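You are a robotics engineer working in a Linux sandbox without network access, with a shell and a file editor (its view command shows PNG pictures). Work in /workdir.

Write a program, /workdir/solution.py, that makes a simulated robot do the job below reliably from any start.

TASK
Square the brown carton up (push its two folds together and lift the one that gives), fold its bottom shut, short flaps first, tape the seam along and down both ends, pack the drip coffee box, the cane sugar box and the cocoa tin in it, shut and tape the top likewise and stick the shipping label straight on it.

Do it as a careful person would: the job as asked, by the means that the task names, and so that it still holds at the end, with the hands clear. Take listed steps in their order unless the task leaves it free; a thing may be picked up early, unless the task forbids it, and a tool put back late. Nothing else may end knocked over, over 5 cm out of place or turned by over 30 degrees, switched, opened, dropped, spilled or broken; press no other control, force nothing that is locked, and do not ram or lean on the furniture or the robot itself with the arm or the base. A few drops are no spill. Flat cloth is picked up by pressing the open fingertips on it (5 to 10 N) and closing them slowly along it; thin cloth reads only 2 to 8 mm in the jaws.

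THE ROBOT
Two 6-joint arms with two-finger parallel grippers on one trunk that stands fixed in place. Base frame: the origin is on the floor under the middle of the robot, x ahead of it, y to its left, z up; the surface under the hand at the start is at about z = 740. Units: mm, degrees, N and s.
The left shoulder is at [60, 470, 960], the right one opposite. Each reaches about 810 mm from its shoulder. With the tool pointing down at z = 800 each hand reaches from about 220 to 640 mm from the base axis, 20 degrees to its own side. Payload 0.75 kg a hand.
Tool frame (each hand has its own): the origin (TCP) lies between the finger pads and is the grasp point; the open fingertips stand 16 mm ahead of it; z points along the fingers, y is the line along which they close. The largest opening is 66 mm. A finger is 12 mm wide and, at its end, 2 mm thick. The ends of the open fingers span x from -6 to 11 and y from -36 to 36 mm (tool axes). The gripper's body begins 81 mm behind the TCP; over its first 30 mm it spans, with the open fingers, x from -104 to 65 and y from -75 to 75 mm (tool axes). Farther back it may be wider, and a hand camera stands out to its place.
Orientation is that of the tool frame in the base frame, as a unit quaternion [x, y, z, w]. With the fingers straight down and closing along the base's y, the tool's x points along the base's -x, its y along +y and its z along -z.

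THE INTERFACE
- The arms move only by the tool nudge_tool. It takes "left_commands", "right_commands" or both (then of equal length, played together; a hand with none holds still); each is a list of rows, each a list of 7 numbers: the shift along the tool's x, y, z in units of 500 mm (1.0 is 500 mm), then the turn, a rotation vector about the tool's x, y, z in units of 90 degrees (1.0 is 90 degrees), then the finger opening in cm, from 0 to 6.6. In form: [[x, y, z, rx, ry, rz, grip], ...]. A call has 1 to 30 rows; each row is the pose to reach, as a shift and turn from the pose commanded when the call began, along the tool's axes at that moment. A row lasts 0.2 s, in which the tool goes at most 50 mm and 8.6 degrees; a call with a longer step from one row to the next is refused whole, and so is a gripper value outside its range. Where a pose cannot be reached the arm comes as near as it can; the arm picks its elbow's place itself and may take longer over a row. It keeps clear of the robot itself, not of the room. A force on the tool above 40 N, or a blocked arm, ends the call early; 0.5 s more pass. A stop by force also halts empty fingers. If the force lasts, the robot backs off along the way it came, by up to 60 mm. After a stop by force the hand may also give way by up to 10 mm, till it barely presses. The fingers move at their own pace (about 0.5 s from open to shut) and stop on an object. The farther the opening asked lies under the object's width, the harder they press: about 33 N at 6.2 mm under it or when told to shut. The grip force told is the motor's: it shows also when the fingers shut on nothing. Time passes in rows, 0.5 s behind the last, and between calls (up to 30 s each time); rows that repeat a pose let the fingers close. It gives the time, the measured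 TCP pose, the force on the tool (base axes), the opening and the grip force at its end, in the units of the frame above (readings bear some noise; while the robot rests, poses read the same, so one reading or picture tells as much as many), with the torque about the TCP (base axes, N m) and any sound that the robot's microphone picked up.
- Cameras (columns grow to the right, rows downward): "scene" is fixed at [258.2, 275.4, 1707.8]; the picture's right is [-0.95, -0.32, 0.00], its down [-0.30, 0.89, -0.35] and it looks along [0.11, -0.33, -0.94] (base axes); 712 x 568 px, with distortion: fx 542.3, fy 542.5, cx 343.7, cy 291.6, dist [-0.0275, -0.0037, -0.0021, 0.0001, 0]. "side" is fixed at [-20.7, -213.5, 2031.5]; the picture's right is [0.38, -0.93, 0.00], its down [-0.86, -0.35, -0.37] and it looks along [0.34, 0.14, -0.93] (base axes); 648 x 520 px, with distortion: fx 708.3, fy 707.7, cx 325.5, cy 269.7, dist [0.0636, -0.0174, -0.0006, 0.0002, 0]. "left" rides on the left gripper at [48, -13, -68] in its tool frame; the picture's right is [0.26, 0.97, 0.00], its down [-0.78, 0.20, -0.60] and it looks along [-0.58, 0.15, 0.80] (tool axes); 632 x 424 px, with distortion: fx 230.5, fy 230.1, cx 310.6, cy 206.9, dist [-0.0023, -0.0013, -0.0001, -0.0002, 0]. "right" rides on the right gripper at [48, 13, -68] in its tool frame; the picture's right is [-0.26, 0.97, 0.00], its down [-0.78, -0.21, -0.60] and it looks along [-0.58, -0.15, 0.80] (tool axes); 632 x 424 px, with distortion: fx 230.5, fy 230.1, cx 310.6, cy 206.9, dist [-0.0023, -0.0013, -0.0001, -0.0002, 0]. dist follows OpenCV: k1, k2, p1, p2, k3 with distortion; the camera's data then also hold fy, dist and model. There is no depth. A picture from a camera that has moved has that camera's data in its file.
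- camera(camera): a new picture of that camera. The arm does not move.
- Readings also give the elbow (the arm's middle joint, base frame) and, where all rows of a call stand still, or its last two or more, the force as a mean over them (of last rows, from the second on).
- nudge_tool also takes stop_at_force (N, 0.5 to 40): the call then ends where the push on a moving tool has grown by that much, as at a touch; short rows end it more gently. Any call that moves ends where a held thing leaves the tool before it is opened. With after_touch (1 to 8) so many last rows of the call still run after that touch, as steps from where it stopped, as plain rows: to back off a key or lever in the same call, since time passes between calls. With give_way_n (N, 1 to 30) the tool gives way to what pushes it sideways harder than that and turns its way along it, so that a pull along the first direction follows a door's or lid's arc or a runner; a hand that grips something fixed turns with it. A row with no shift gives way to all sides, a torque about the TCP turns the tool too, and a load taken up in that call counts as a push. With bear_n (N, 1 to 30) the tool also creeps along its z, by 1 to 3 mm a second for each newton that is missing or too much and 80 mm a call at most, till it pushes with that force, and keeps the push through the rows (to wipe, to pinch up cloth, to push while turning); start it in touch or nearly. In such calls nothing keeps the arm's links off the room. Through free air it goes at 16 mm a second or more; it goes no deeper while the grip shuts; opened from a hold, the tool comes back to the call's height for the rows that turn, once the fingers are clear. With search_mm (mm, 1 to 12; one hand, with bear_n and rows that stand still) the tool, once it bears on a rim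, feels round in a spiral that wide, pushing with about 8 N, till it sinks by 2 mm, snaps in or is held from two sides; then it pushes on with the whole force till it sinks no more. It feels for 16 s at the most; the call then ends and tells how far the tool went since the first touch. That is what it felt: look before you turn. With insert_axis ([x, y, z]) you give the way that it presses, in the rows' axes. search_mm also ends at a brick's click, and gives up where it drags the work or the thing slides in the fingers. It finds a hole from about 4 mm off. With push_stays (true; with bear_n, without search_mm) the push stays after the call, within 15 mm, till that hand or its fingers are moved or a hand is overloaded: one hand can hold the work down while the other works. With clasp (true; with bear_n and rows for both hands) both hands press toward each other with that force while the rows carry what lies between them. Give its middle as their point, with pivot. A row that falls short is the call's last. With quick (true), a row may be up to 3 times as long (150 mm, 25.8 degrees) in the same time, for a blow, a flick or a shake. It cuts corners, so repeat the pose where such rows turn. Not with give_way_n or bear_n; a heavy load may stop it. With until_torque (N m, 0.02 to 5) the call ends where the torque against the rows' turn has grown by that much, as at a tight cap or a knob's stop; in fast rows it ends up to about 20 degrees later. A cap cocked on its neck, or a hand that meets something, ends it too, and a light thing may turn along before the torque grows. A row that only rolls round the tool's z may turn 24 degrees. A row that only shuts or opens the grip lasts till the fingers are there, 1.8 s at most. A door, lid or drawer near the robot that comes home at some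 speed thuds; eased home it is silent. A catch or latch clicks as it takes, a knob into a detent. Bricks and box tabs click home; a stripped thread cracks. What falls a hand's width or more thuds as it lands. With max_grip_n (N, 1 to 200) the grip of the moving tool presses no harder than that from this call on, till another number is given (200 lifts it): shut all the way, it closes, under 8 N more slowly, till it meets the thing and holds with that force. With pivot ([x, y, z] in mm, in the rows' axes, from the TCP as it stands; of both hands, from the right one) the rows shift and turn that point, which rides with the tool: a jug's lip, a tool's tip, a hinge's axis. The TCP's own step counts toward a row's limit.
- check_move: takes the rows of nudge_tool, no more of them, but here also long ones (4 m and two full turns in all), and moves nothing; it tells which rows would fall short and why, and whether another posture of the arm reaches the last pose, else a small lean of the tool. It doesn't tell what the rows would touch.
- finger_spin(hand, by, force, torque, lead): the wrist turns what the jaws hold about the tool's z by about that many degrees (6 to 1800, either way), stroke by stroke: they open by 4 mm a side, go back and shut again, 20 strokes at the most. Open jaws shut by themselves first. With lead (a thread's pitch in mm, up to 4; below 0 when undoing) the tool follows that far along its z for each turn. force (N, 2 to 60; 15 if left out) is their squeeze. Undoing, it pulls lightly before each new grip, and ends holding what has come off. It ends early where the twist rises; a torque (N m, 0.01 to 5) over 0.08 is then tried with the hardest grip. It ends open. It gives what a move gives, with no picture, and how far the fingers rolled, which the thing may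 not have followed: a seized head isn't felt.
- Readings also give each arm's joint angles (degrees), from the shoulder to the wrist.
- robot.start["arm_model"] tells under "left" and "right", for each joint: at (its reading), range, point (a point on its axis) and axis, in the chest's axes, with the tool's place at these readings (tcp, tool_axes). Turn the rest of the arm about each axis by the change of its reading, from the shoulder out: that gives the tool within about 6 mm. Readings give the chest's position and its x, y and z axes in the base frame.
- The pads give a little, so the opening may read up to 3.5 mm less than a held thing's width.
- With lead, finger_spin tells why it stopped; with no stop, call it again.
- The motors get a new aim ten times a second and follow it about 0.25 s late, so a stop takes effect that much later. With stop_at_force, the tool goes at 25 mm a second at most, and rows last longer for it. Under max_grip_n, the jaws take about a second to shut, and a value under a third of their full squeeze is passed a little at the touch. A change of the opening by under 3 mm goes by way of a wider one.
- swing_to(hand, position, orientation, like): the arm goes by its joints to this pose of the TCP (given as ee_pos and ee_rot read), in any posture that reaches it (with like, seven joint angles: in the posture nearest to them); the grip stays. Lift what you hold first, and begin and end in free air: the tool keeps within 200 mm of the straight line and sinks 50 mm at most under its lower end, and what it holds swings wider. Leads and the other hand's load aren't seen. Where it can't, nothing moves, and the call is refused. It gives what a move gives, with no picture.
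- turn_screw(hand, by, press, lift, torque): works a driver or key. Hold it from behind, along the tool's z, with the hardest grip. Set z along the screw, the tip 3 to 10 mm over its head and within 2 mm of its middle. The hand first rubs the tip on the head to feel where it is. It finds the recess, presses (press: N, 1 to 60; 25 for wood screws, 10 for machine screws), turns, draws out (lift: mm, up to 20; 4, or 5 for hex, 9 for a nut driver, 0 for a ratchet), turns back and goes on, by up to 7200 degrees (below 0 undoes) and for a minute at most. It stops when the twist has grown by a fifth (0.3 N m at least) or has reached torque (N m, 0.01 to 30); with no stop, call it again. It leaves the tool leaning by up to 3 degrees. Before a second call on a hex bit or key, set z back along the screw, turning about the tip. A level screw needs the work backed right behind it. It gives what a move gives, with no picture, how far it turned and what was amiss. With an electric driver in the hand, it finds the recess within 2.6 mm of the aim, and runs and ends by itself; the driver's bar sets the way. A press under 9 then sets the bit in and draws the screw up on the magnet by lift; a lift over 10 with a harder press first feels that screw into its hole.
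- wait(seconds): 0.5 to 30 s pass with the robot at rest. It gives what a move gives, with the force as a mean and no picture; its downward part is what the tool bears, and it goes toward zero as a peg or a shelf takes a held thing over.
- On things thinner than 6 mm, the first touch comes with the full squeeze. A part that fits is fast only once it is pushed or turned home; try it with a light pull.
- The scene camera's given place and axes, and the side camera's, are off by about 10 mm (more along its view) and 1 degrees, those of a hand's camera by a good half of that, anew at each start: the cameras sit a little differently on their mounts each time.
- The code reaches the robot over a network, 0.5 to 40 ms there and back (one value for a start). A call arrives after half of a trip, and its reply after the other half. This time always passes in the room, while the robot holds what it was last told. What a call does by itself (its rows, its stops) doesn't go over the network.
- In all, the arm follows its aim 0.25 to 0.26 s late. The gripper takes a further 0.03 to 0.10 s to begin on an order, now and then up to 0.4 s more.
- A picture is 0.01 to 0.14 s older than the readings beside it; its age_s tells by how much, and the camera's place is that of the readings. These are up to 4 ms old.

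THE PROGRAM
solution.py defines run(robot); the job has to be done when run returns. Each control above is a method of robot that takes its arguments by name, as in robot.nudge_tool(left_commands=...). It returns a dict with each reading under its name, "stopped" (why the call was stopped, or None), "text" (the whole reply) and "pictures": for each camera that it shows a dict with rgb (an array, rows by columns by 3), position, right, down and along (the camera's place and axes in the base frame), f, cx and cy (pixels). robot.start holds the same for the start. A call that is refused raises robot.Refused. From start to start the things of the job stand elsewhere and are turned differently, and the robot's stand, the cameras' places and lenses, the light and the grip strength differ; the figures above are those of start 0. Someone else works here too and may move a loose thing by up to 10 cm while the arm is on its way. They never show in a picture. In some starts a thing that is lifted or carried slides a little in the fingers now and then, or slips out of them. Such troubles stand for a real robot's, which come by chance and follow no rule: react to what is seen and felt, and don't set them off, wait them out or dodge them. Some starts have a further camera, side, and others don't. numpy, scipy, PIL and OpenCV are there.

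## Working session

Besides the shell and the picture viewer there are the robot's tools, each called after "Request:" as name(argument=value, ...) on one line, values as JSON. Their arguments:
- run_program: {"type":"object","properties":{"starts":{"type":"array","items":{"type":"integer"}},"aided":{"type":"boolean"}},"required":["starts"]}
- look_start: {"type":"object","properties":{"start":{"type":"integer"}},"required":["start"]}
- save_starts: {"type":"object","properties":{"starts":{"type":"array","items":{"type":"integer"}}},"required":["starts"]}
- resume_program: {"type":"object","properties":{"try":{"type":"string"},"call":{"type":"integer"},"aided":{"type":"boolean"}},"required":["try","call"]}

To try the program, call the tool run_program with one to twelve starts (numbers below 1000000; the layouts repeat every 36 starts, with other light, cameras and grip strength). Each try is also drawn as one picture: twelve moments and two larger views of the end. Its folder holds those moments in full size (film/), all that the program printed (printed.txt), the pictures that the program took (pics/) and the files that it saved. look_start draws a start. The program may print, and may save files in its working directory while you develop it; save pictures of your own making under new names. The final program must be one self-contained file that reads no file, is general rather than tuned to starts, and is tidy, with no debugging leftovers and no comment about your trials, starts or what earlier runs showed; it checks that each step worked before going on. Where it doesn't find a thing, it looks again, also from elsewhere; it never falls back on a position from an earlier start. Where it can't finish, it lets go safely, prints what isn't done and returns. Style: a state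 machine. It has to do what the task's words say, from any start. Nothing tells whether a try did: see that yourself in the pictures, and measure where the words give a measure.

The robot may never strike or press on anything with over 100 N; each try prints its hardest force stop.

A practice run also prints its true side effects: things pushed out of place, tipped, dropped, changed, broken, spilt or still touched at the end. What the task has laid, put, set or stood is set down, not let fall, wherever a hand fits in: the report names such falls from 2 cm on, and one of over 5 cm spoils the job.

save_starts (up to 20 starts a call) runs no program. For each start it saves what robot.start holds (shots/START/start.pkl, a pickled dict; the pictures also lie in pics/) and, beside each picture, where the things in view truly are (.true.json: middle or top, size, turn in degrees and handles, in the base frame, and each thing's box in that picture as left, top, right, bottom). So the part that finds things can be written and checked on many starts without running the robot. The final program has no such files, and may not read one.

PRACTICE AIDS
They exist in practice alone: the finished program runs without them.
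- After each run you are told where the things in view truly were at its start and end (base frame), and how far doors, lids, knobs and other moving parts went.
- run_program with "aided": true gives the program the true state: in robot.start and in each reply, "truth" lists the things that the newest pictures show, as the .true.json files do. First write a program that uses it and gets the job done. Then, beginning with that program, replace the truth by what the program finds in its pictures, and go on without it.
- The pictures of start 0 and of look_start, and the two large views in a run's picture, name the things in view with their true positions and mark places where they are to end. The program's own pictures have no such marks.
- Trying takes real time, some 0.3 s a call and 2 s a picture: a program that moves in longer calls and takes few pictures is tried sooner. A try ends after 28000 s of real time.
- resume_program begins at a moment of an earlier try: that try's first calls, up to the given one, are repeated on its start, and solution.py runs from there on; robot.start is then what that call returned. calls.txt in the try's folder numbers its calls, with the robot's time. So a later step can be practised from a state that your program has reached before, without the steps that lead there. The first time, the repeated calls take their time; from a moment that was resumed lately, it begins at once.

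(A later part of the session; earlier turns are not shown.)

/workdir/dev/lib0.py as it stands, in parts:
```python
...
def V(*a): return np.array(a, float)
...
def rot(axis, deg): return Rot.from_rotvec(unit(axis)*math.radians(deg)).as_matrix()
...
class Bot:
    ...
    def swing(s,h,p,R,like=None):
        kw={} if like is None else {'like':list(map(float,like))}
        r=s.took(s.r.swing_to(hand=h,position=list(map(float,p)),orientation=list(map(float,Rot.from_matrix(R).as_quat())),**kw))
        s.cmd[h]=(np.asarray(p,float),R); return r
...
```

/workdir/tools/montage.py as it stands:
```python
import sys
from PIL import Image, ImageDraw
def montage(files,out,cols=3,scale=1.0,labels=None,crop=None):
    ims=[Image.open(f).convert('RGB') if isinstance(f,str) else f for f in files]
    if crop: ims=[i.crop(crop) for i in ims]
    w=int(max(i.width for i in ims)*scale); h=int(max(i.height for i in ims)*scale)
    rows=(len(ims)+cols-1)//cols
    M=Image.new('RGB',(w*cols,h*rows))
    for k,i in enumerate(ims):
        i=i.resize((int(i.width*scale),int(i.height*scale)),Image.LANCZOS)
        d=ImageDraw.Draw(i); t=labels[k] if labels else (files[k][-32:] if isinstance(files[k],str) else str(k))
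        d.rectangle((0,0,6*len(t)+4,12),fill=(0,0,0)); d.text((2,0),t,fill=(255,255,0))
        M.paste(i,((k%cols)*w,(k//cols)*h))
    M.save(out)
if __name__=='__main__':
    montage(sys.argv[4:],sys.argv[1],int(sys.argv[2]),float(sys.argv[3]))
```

Request:
run_program(starts=[0], aided=true)

```text
start 0: the program ran to its end; ended at 34 s after 34 calls; force stops 0; side effects: mo carton left is still touched; picture: runs/004_start0/film.png
truly, at the start (base frame, mm): brown carton middle [401.0, -126.0, 742.0], turned -89.0 degrees; drip coffee box middle [382.0, 290.0, 761.0], turned -33.0 degrees; brown carton inside top [357.0, -127.0, 818.0], turned -89.0 degrees; cane sugar box middle [322.0, 65.0, 755.0], turned 114.0 degrees; cocoa tin middle [432.0, 86.0, 760.0], turned 63.0 degrees; shipping label middle [509.0, 271.0, 815.0], turned -101.0 degrees; label feeder middle [541.0, 265.0, 777.0], turned -101.0 degrees; brown carton back wall middle [404.0, -276.0, 751.0], turned to 178.0 degrees (shut 90.0, open 0.0); brown carton left wall middle [401.0, -96.0, 748.0], turned to 2.0 degrees (shut 90.0, open 0.0); brown carton front bottom flap middle [313.0, -127.0, 742.0], turned to 0.0 degrees (shut 90.0, open 0.0); brown carton back bottom flap middle [316.0, -277.0, 751.0], turned to 0.0 degrees (shut 90.0, open 0.0); brown carton left bottom flap middle [316.0, -97.0, 748.0], turned to 0.0 degrees (shut 90.0, open 0.0); brown carton front top flap middle [490.0, -124.0, 742.0], turned to 0.0 degrees (shut 90.0, open 0.0); brown carton left top flap middle [486.0, -94.0, 748.0], turned to 0.0 degrees (shut 90.0, open 0.0); brown carton back top flap middle [493.0, -274.0, 751.0], turned to 0.0 degrees (shut 90.0, open 0.0); red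 tape gun middle [450.0, -536.0, 769.0], turned 32.0 degrees
truly, at the end (base frame, mm): drip coffee box middle [382.0, 290.0, 761.0], turned -33.0 degrees; brown carton inside top [357.0, -103.0, 818.0], turned -89.0 degrees; cane sugar box middle [322.0, 65.0, 755.0], turned 114.0 degrees; cocoa tin middle [432.0, 86.0, 760.0], turned 63.0 degrees; shipping label middle [509.0, 271.0, 815.0], turned -101.0 degrees; brown carton left wall middle [401.0, -72.0, 748.0], turned to 2.0 degrees (shut 90.0, open 0.0); brown carton left top flap middle [486.0, -70.0, 748.0], turned to 0.0 degrees (shut 90.0, open 0.0); brown carton left bottom flap middle [316.0, -74.0, 748.0], turned to 0.0 degrees (shut 90.0, open 0.0); brown carton front top flap middle [491.0, -100.0, 742.0], turned to 0.0 degrees (shut 90.0, open 0.0); brown carton front bottom flap middle [313.0, -104.0, 742.0], turned to 0.0 degrees (shut 90.0, open 0.0); brown carton right wall middle [405.0, -282.0, 744.0], turned to 2.0 degrees (shut 90.0, open 0.0); brown carton back wall middle [405.0, -252.0, 751.0], turned to 178.0 degrees (shut 90.0, open 0.0); brown carton right bottom flap middle [320.0, -284.0, 744.0], turned to -0.0 degrees (shut 90.0, open 0.0); brown carton back top flap middle [494.0, -250.0, 751.0], turned to 0.0 degrees (shut 90.0, open 0.0); brown carton back bottom flap middle [316.0, -254.0, 751.0], turned to 0.0 degrees (shut 90.0, open 0.0); red tape gun middle [453.0, -535.0, 769.0], turned 31.0 degrees
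truly, parts that move: brown carton back wall turns from 90 (shut) to 0 (open) degrees: 178 at the start, 178 to 178 on the way, 178 at the end; brown carton left wall turns from 90 (shut) to 0 (open) degrees: 2 at the start, 2 to 2 on the way, 2 at the end; brown carton front bottom flap turns from 90 (shut) to 0 (open) degrees: 0 at the start, 0 to 0 on the way, 0 at the end; brown carton back bottom flap turns from 90 (shut) to 0 (open) degrees: 0 at the start, 0 to 0 on the way, 0 at the end; brown carton left bottom flap turns from 90 (shut) to 0 (open) degrees: 0 at the start, 0 to 0 on the way, 0 at the end; brown carton front top flap turns from 90 (shut) to 0 (open) degrees: 0 at the start, 0 to 0 on the way, 0 at the end; brown carton left top flap turns from 90 (shut) to 0 (open) degrees: 0 at the start, 0 to 0 on the way, 0 at the end; brown carton back top flap turns from 90 (shut) to 0 (open) degrees: 0 at the start, 0 to 0 on the way, 0 at the end
 67.7 32.6 -0.4 79.1 54.6]
[26 t=25.1] 30 r p [ 408.1 -342.8  823.9] d [ 2.1 -1.7 -1.6] dR [-0.1  0.2 -0.2] F [ 3.4  0.  -2.7] T [0.0, -0.08, -0.01] gap 20.2 0.1 q [ -0.1  22.2 120.3  53.   53.2 -38.6]
   <> carton None None None lw=2 ltf=0 rw=2 lbf=0 ftf=0 bw=178 rtf=-0 fbf=0 rbf=-0 btf=0 bbf=0
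[27 t=26.6] 45 l p [408.6 -15.2 765.3] d [3.4 0.2 4.3] dR [-0.3 -0.1 -0. ] F [ 1.4 -1.9  1.2] T [0.05, 0.04, 0.01] gap 0.0 23.2 q [54.4 67.7 32.6 -0.4 79.1 54.6]
[27 t=26.6] 45 r p [ 403.7 -323.2  847. ] d [-2.3 -2.  -4.4] dR [-0.3  0.9 -0.3] F [-0.1 -1.2 -2.4] T [-0.01, -0.07, -0.02] gap 20.2 0.1 q [  3.2  18.4 120.2  51.8  54.3 -32.4]
   <> carton None None None lw=2 ltf=0 lbf=0 rw=2 ftf=0 bw=178 fbf=0 rtf=-0 rbf=-0 btf=0 bbf=0
[28 t=28.1] 60 l p [408.6 -15.1 765.6] d [3.4 0.3 4.6] dR [-0.3 -0.1 -0. ] F [ 1.  -1.9  1.2] T [0.05, 0.04, 0.0] gap 0.0 22.4 q [54.4 67.7 32.6 -0.4 79.1 54.6]
[28 t=28.1] 60 r p [ 403.  -297.9  866.4] d [-3.  -2.5 -4.9] dR [-0.4  1.1 -0.2] F [-1.1 -0.1 -2.8] T [0.03, -0.07, 0.01] gap 20.2 0.0 q [  7.4  15.8 119.2  51.4  54.3 -26.6]
   <> carton None None None lw=2 ltf=0 lbf=0 ftf=0 rw=2 bw=178 fbf=0 rtf=-0 rbf=-0 btf=0 bbf=0
[29 t=29.7] 75 l p [408.6 -15.1 765.6] d [3.4 0.3 4.6] dR [-0.3 -0.1 -0. ] F [ 1.8 -1.8  0.9] T [0.1, 0.05, 0.02] gap 0.0 23.3 q [54.4 67.7 32.6 -0.4 79.1 54.6]
[29 t=29.7] 75 r p [ 403.2 -267.9  878.4] d [-2.8 -2.7 -5.3] dR [-0.5  1.1  0. ] F [-0.3 -0.6 -3. ] T [0.03, 0.02, 0.07] gap 20.2 0.0 q [ 12.2  15.  117.3  51.3  53.4 -21.2]
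   <> carton None None None lw=2 ltf=0 lbf=0 ftf=0 fbf=0 bw=178 rw=2 btf=0 bbf=0 rtf=-0 rbf=-0
[30 t=31.2] 90 l p [408.6 -15.1 765.6] d [3.4 0.3 4.6] dR [-0.3 -0.1 -0. ] F [ 1.1 -2.5  1.5] T [0.06, 0.03, -0.01] gap 0.0 23.3 q [54.4 67.7 32.6 -0.4 79.1 54.6]
[30 t=31.2] 90 r p [ 404.  -236.7  886.1] d [-2.  -3.8 -1.9] dR [-0.7  0.3  0.2] F [-2.4 -0.8 -0.3] T [-0.05, -0.01, 0.08] gap 20.2 0.0 q [ 17.1  15.  115.2  51.5  51.3 -16.8]
   <> carton None None None lw=2 ltf=0 lbf=0 ftf=0 fbf=0 bw=178 rw=2 btf=0 bbf=0 rtf=-0 rbf=-0
   <released> carton None None None lw=2 ltf=0 lbf=0 ftf=0 fbf=0 bw=178 btf=0 bbf=0
       {'name': 'red tape gun', 'centre': [453.0, -535.0, 769.0], 'size': [307.0, 125.0, 58.0], 'yaw': 31.0, 'tilt': 0, 'handles': [[382.0, -598.0, 769.0]]}
   <> carton None None None lw=2 ltf=0 lbf=0 ftf=0 fbf=0 bw=178 btf=0 bbf=0
       {'name': 'red tape gun', 'centre': [453.0, -535.0, 769.0], 'size': [307.0, 125.0, 58.0], 'yaw': 31.0, 'tilt': 0, 'handles': [[382.0, -598.0, 769.0]]}
```

```bash
cd /workdir; R=runs/004_start0; cut -c1-200 $R/printed.txt | head -32; ls $R/pics | grep png | tr '\n' ' '; ls -l --time-style=full-iso $R/*.pkl $R/film.png $R/solution.py| awk '{print $7,$9}'; python3 tools/montage.py view/a.png 3 1 $(ls $R/pics/*.png | tail -n +5)
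```

```text
   <start> carton [401.0, -126.0, 742.0] -89.0 0 bw=178 lw=2 fbf=0 bbf=0 lbf=0 ftf=0 ltf=0 btf=0
       {'name': 'red tape gun', 'centre': [450.0, -536.0, 769.0], 'size': [307.0, 125.0, 58.0], 'yaw': 32.0, 'tilt': 0, 'handles': [[380.0, -600.0, 769.0]]}
[-11.4  27.2   0.  121.4  51.2  54.  129.1] [-11.4  27.2   0.  121.4  51.2  54.  -50.9]
[8 t=7.9]  l p [368.4 196.9 975.6] d [-0.1 -0.1  0.1] dR [ 0.1 -0.  -0. ] F [ 0.1  0.5 -1.5] T [-0.03, -0.07, 0.0] gap 66.2 0.2 q [41.5 12.6 89.8  0.1 79.  41.4]
[8 t=7.9]  r p [ 398.5 -409.4  846.5] d [-1.5  0.6 -3.5] dR [-0.2  1.   0.4] F [ 2.1 -0.1  1.3] T [0.01, 0.05, 0.04] gap 66.1 0.0 q [-11.   18.4 120.4  45.5  60.9 -41. ]
   <> carton [401.0, -126.0, 742.0] -89.0 0 rw=2 bw=178 rbf=-0 rtf=-0 bbf=0 btf=0 fbf=0 ftf=0
       {'name': 'red tape gun', 'centre': [450.0, -536.0, 769.0], 'size': [307.0, 125.0, 58.0], 'yaw': 32.0, 'tilt': 0, 'handles': [[380.0, -600.0, 769.0]]}
STOP stopped in row 11 (left hand): the force on the tool changed by as much as was asked; the commanded pose now lies on the row's line, as far along as the tool got
[13 t=13.6] touch l p [405.2  -5.4 758. ] d [0. 0. 0.] dR [0. 0. 0.] F [-5.7  8.2  1.2] T [-0.07, -0.04, 0.01] gap 0.0 23.6 q [54.2 64.5 40.5 -0.4 74.6 54.3]
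[13 t=13.6] touch r p [ 398.1 -409.3  846.1] d [-1.9  0.7 -3.9] dR [-0.   0.9  0.1] F [-0.4  0.6  0.1] T [-0.03, -0.04, -0.01] gap 66.1 0.1 q [-11.2  18.4 120.7  45.9  60.8 -41.5]
[14 t=14.3]  l p [408.6 -13.6 763.4] d [3.4 1.8 2.4] dR [-0.2 -0.1  0.1] F [-5.4  9.   1.7] T [-0.05, -0.04, -0.06] gap 0.0 22.8 q [54.4 67.5 33.5 -0.4 78.5 54.6]
[14 t=14.3]  r p [ 398.1 -409.3  846.1] d [-1.9  0.7 -3.9] dR [-0.   0.9  0.1] F [-0.4 -0.4  0.6] T [-0.05, -0.02, 0.06] gap 66.1 0.1 q [-11.2  18.4 120.7  45.9  60.8 -41.5]
   <> carton [401.0, -126.0, 742.0] -89.0 0 lw=2 ltf=0 lbf=0 ftf=0 rw=2 fbf=0 bw=178 rbf=-0 rtf=-0
       {'name': 'red tape gun', 'centre': [450.0, -536.0, 769.0], 'size': [307.0, 125.0, 58.0], 'yaw': 32.0, 'tilt': 0, 'handles': [[380.0, -600.0, 769.0]]}
[ -2.    1.9 -19.3]
STOP stopped in row 10 (right hand): the force on the tool changed by as much as was asked; the commanded pose now lies on the row's line, as far along as the tool got
[17 t=17.7] touch l p [408.4 -14.4 765.9] d [3.2 1.  4.9] dR [-0.1 -0.   0.1] F [-6.6  9.   1.5] T [-0.04, -0.02, 0.01] gap 0.0 23.0 q [54.4 67.6 32.7 -0.4 79.3 54.6]
[17 t=17.7] touch r p [ 401.6 -401.9  761. ] d [0. 0. 0.] dR [0. 0. 0.] F [ 0.5  0.3 -2.9] T [-0.04, -0.05, -0.03] gap 20.2 0.2 q [ -9.9  32.6 120.   53.6  51.5 -53.1]
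[ 399.6 -400.   741.7]
[19 t=19.1] -385 r p [ 402.6 -387.   761.7] d [-3.4 -0.1 -1.3] dR [0.1 0.7 0. ] F [-1.3 -0.5 -1.2] T [0.06, -0.02, 0.08] gap 20.2 0.0 q [ -7.4  32.6 119.8  54.6  51.1 -51.4]
   <> carton [401.0, -126.0, 742.0] -89.0 0 lw=2 rw=2 ltf=0 bw=178 rbf=-0 lbf=0 ftf=0 btf=0 bbf=0
       {'name': 'red tape gun', 'centre': [453.0, -535.0, 769.0], 'size': [307.0, 125.0, 58.0], 'yaw': 32.0, 'tilt': 0, 'handles': [[382.0, -599.0, 769.0]]}
[20 t=20.0] -375 r p [ 404.4 -378.1  761.5] d [-1.6 -1.2 -1.5] dR [-0.   0.5 -0.1] F [ 1.1 -2.  -2.4] T [0.0, -0.06, 0.01] gap 20.3 0.2 q [ -5.9  32.6 119.8  55.7  50.3 -50.9]
   <> carton [402.0, -123.0, 742.0] -89.0 0 lw=2 rw=2 ltf=0 bw=178 rbf=-0 lbf=0 ftf=0 btf=0 bbf=0 fbf=0
[21 t=21.0] -365 r p [ 405.4 -367.7  761.3] d [-0.6 -0.8 -1.7] dR [-0.   0.5  0. ] F [ 2.5 -0.8 -3.1] T [0.0, 0.0, 0.12] gap 20.3 0.6 q [ -4.2  32.6 119.8  56.7  49.7 -50.4]
   <> carton [402.0, -113.0, 742.0] -89.0 0 lw=2 rw=2 ltf=0 bw=178 lbf=0 rbf=-0 ftf=0 btf=0 fbf=0 bbf=0
[22 t=21.9] -355 r p [ 406.1 -358.1  761.6] d [ 0.1 -1.2 -1.4] dR [-0.1  0.5  0. ] F [ 2.4 -0.9 -3. ] T [-0.03, -0.03, 0.07] gap 20.3 0.3 q [ -2.6  32.6 119.8  57.8  49.  -49.9]
   <> carton [402.0, -103.0, 742.0] -89.0 0 lw=2 rw=2 ltf=0 bw=178 lbf=0 ftf=0 rbf=-0 fbf=0 btf=0 bbf=0
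[25 t=23.5] 15 l p [408.7 -15.3 765.6] d [3.5 0.1 4.6] dR [-0.3 -0.2 -0. ] F [ 2.4 -1.8  0.1] T [0.04, 0.01, 0.03] gap 0.0 23.2 q [54.4 67.7 32.5 -0.4 79.1 54.6]
[25 t=23.5] 15 r p [ 409.1 -354.7  794.2] d [ 3.1 -1.1 -1.2] dR [-0.1  0.1 -0.2] F [ 4.2  0.7 -3.2] T [-0.05, -0.08, 0.0] gap 20.2 0.0 q [ -2.   27.1 120.1  55.   51.2 -44.4]
   <> carton None None None lw=2 rw=2 ltf=0 lbf=0 bw=178 ftf=0 rtf=-0 rbf=-0 fbf=0 btf=0 bbf=0
[26 t=25.1] 30 l p [408.6 -15.2 765.4] d [3.4 0.2 4.4] dR [-0.3 -0.1 -0. ] F [ 1.  -1.8  1. ] T [0.08, 0.02, 0.03] gap 0.0 23.2 q [54.4 67.7 32.6 -0.4 79.1 54.6]
000_left.png 000_right.png 000_scene.png 000_side.png 002_right.png 004_right.png 006_right.png 010_scene.png 011_right.png 017_left.png 020_right.png 026_right.png 027_scene.png 035_right.png 036_scene.png 038_side.png 00:00:00.000000000 runs/004_start0/film.png
16:11:22.158426062 runs/004_start0/g1.pkl
16:11:25.867804697 runs/004_start0/g2.pkl
16:11:30.877021696 runs/004_start0/g3.pkl
16:11:40.773022037 runs/004_start0/g4.pkl
16:11:54.563432189 runs/004_start0/g5.pkl
16:12:02.524456942 runs/004_start0/g6.pkl
16:12:15.697033353 runs/004_start0/g7.pkl
16:12:44.963335088 runs/004_start0/g8.pkl
16:11:14.613566894 runs/004_start0/solution.py
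```

View /workdir/view/a.png

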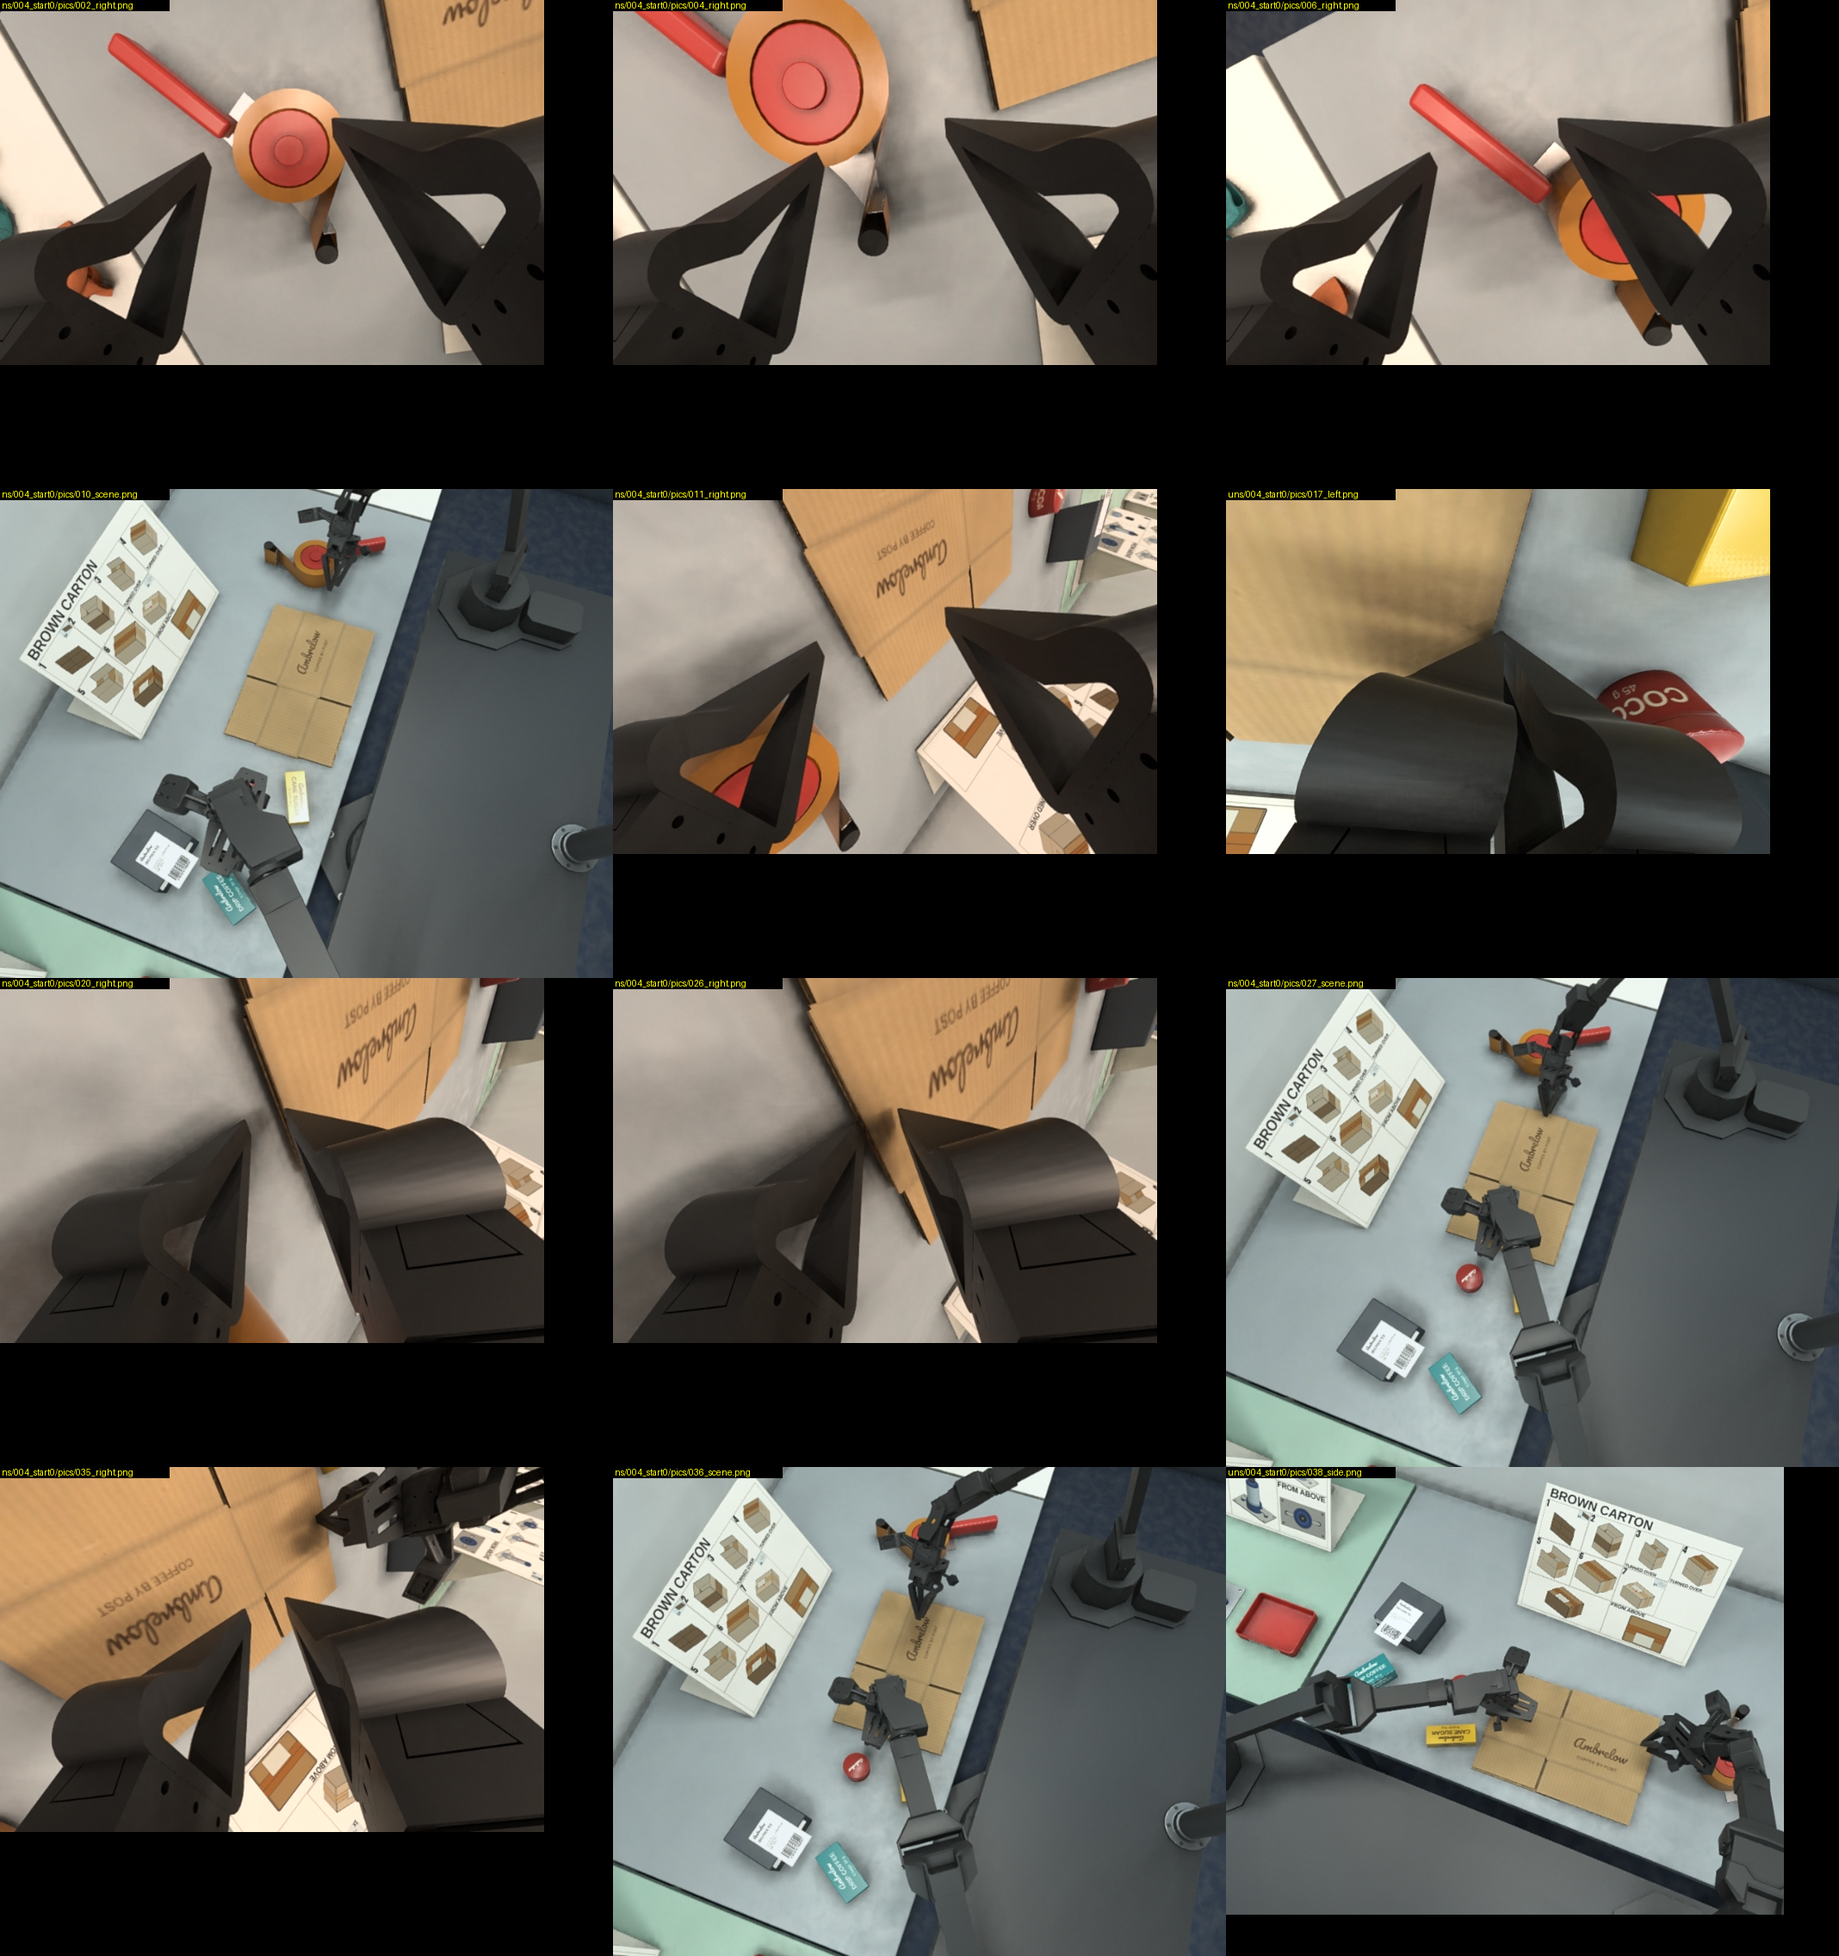

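```bash
cd /workdir; pip list 2>/dev/null | head -30; which gcc g++ cc; cat > tools/cam.py <<'E'
exec(open('/workdir/dev/lib0.py').read())
from PIL import Image
from scipy.optimize import least_squares
class Cam:
    def __init__(s,d):
        s.p=V(*d['position']); M=np.column_stack([d['right'],d['down'],d['along']]); u,_,vt=np.linalg.svd(M); s.R=u@vt
        s.K=np.array([[d['f'],0,d['cx']],[0,d['fy'],d['cy']],[0,0,1.]]); s.dist=V(*d['dist']); s.rgb=d.get('rgb')
    def moved(s,x):
        import copy; c=copy.copy(s); c.p=s.p+x[:3]; c.R=Rot.from_rotvec(np.radians(x[3:])).as_matrix()@s.R; return c
    def proj(s,P):
        Q=(np.asarray(P,float)-s.p)@s.R; z=np.maximum(Q[...,2],1e-3); x=Q[...,0]/z; y=Q[...,1]/z; r=np.minimum(x*x+y*y,4); k=s.dist
        f=1+k[0]*r+k[1]*r*r
        return np.stack([s.K[0,0]*(x*f+2*k[2]*x*y+k[3]*(r+2*x*x))+s.K[0,2], s.K[1,1]*(y*f+k[2]*(r+2*y*y)+2*k[3]*x*y)+s.K[1,2]],-1)
    def ray(s,uv):
        n=cv2.undistortPoints(np.asarray(uv,float).reshape(-1,1,2),s.K,s.dist).reshape(-1,2)
        return np.c_[n,np.ones(len(n))]@s.R.T
    def onz(s,uv,z):
        d=s.ray(uv); return s.p+d*((z-s.p[2])/d[:,2])[:,None]
    def ortho(s,o,ex,ey,w,h,res=1.):
        u,v=np.meshgrid((np.arange(int(w/res))*res-w/2),(np.arange(int(h/res))*res-h/2))
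        P=o+u[...,None]*ex+v[...,None]*ey; m=s.proj(P).astype(np.float32)
        return cv2.remap(s.rgb,m[...,0],m[...,1],cv2.INTER_CUBIC)
def load(f):
    d=json.load(open(f.replace('.png','.json'))); d['rgb']=np.array(Image.open(f).convert('RGB')); return Cam(d)
def corners(t):
    s=V(*t['size'])/2; R=rot(Z,t['yaw'])
    return V(*t['centre'])+np.array([[a,b,c] for a in(-1,1) for b in(-1,1) for c in(-1,1)])*s@R.T
def grid(im,res,step=20):
    im=im.copy(); h,w=im.shape[:2]
    for k in range(-30,31):
        x=int(w/2+k*step/res); y=int(h/2+k*step/res)
        for yy in range(-30,31):
            cv2.circle(im,(x,int(h/2+yy*step/res)),2 if k and yy else 3,(0,0,255),-1)
        cv2.putText(im,str(k*step),(x-10,12),0,.4,(255,0,0)); cv2.putText(im,str(k*step),(0,y+4),0,.4,(255,0,0))
    return im
E
cat > /tmp/t.py <<'E'
exec(open('/workdir/tools/cam.py').read())
# true camera pose from the boxes of the box-shaped things
for s in range(0,36):
  out=[]
  for c in ('left','scene'):
    C=load(f'/workdir/shots/{s}/pics/000_{c}.png'); T=json.load(open(f'/workdir/shots/{s}/pics/000_{c}.true.json'))['things']
    h,w=C.rgb.shape[:2]
    T=[t for t in T if 'box' in t and t['name'] in('drip coffee box','cane sugar box','shipping label')]
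    T=[t for t in T if t['box'][0]>0 and t['box'][1]>0 and t['box'][2]<w-1 and t['box'][3]<h-1]
    if len(T)<3: continue
    def res(x):
        r=[]
        for t in T:
            u=C.moved(x).proj(corners(t)); r+=list(np.r_[u.min(0),u.max(0)]-t['box'])
        return np.r_[r,x[:3]/30,x[3:]/10]
    f=least_squares(res,np.zeros(6)); out.append(f'{c} {f.x} rms {f.fun.std():.1f}')
  if out: print(s,*out)
E
python3 /tmp/t.py
```

```text
0 scene [  1.5 -15.6   8.1   1.    0.6   0.9] rms 2.4
1 left [8.2 4.3 7.  2.5 2.6 1.4] rms 0.4
2 left [-1.3 -8.   9.6  0.5 -0.6 -0. ] rms 0.3 scene [ 8.6  0.6  8.3 -0.1  0.2 -0.8] rms 0.4
3 left [-21.8  61.9 -15.9 -11.4  -4.9   2.3] rms 8.3 scene [ 1.7  9.4  1.4 -0.4  0.3  0.4] rms 0.3
4 left [ 9.9  1.6  6.5 -2.6  4.2 -0.1] rms 0.3 scene [ 268.2 -268.    74.    12.2   14.9    8.8] rms 9.5
5 left [6.2 1.8 6.1 0.  1.1 0.5] rms 0.2 scene [-19.6  -6.2 -16.3   0.6  -1.3   0.5] rms 0.5
6 scene [-192.5 -110.7 -116.5    8.4  -10.9   -3.6] rms 5.0
7 left [ 4.8  4.3 -2.4  0.9 -1.9 -1.9] rms 0.3 scene [  6.9 -15.3  -2.5  -0.1  -0.2  -0.9] rms 0.4
8 scene [-1.4  5.   9.9 -0.3 -0.1 -0.6] rms 0.3
9 left [ 2.2  2.6  7.1 -0.9  1.5 -3.7] rms 0.4 scene [ 7.7 16.8 16.   0.1  0.1 -0.8] rms 0.3
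10 scene [-18.9 -20.6  -0.1   0.7  -0.8  -0.1] rms 1.2
11 left [ -0.   98.8 -12.9 -11.8  -2.8  -4.7] rms 2.7 scene [ 98.2 -52.7  57.9   1.2   5.9   5.3] rms 3.3
12 scene [-12.  -27.6   6.7   0.8  -1.3   0.8] rms 0.6
13 scene [-38.   36.9 -49.1  -2.1  -2.5   0.8] rms 2.0
14 left [ 0.9  4.1 -6.9 -2.9  0.2 -3. ] rms 0.4 scene [13.9  6.4 -5.  -1.2  0.1  0.8] rms 0.6
15 left [ 6.8  5.3 15.5 -0.5  4.3 -3.2] rms 0.3 scene [-32.1 -14.9  53.9  -0.8  -3.1  -0.3] rms 4.4
16 left [ 4.9 14.3  6.8 -1.4 -0.6 -0.5] rms 0.4 scene [ 61.  -57.9  37.5   3.1   1.7  -1.5] rms 5.1
17 left [10.7  7.6 -0.7 -1.   1.  -5.6] rms 0.3 scene [  2.  -35.5  23.3   0.7   1.4  -0.4] rms 1.1
18 left [-5.  -3.3  0.9 -0.4 -3.1 -0.8] rms 0.4 scene [92.5 54.7 32.9 -4.5  4.4  2.3] rms 8.5
19 left [-5.9 32.6 24.1 -2.2 -0.4 -3.5] rms 2.4 scene [ 1.5  4.   4.6  0.4  0.1 -0. ] rms 0.3
20 scene [-2.9 -6.   4.9 -0.8  1.  -0.7] rms 0.3
21 scene [-1.5  0.8 -5.1 -0.   0.4  0.4] rms 0.2
22 left [ 5.   0.6  2.1  1.8 -0.4  1.9] rms 0.2 scene [97.6 81.7 22.2 -5.   5.7 -1. ] rms 3.3
23 scene [ 4.4  1.   2.1 -0.4  0.5  0.3] rms 0.2
24 scene [-3.3  1.7  8.5  0.7  0.2  1. ] rms 0.6
25 left [-4.4 -4.2  6.5 -0.3  0.5 -1.9] rms 0.1 scene [ 3.8 -0.6  7.8  0.6  1.  -0.7] rms 0.4
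26 left [ 4.7 -2.7  3.5 -2.9  1.7  2. ] rms 0.4 scene [  8.8 -17.7   7.   -0.3   1.2   1.6] rms 0.5
27 left [-33.9   9.9   8.1  -2.4  -1.3  -1.3] rms 4.8 scene [-10.6 -13.2  -4.    0.6   0.4  -1. ] rms 0.5
28 left [-7.4  2.7  8.5 -1.8  0.3  0.6] rms 0.5 scene [-15.4   0.7  13.   -0.4  -0.2   0.1] rms 0.5
29 left [14.9  6.5  0.1  1.7  0.6  1.7] rms 0.3 scene [ 7.3 -5.6 -6.3 -0.4 -0.2  0.2] rms 0.3
30 left [11.4 -4.9  5.1  4.7  0.9 -1. ] rms 0.5 scene [ 7.7 -0.5  6.3 -0.9  0.5  0.7] rms 0.4
31 scene [-8.6  1.3 -1.6 -0.5  0.   0.6] rms 0.5
32 left [  5.2 -12.5   2.7   0.2   0.3   2.8] rms 0.2 scene [  63.3 -132.2  290.1   -7.8    4.9    5.9] rms 6.7
33 left [ 0.6  2.7  1.  -1.1  0.5  3. ] rms 0.3 scene [152.  -69.7  42.5   3.1   6.9   3.3] rms 3.7
34 left [ 1.   0.4 19.  -0.   3.4  0.3] rms 0.9 scene [ 186.7 -240.6   61.5    8.3    7.4    6.1] rms 7.9
35 left [ 0.1 11.6  4.5 -2.2  0.4  0.4] rms 0.2 scene [-3.1 18.6 18.8 -1.1 -0.5  0.8] rms 5.7which: no gcc in (/usr/local/sbin:/usr/local/bin:/usr/sbin:/usr/bin:/sbin:/bin)
which: no g++ in (/usr/local/sbin:/usr/local/bin:/usr/sbin:/usr/bin:/sbin:/bin)
which: no cc in (/usr/local/sbin:/usr/local/bin:/usr/sbin:/usr/bin:/sbin:/bin)
```

```bash
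cd /workdir; cat > /tmp/t.py <<'E'
exec(open('/workdir/tools/cam.py').read())
import sys; sys.path.insert(0,'tools')
from montage import montage
ims=[]
for f in ('runs/004_start0/pics/002_right.png','runs/004_start0/pics/004_right.png'):
    C=load(f); R=rot(Z,32)
    for z in (795,785) if '002' in f else (795,):
        im=C.ortho(V(450,-536,z),R@X,-R@Y,380,190,0.25); ims.append(Image.fromarray(grid(im,0.25)))
montage([ims[0],ims[2]],'view/a.png',1)
E
python3 /tmp/t.py
```

```text
(no output)
```

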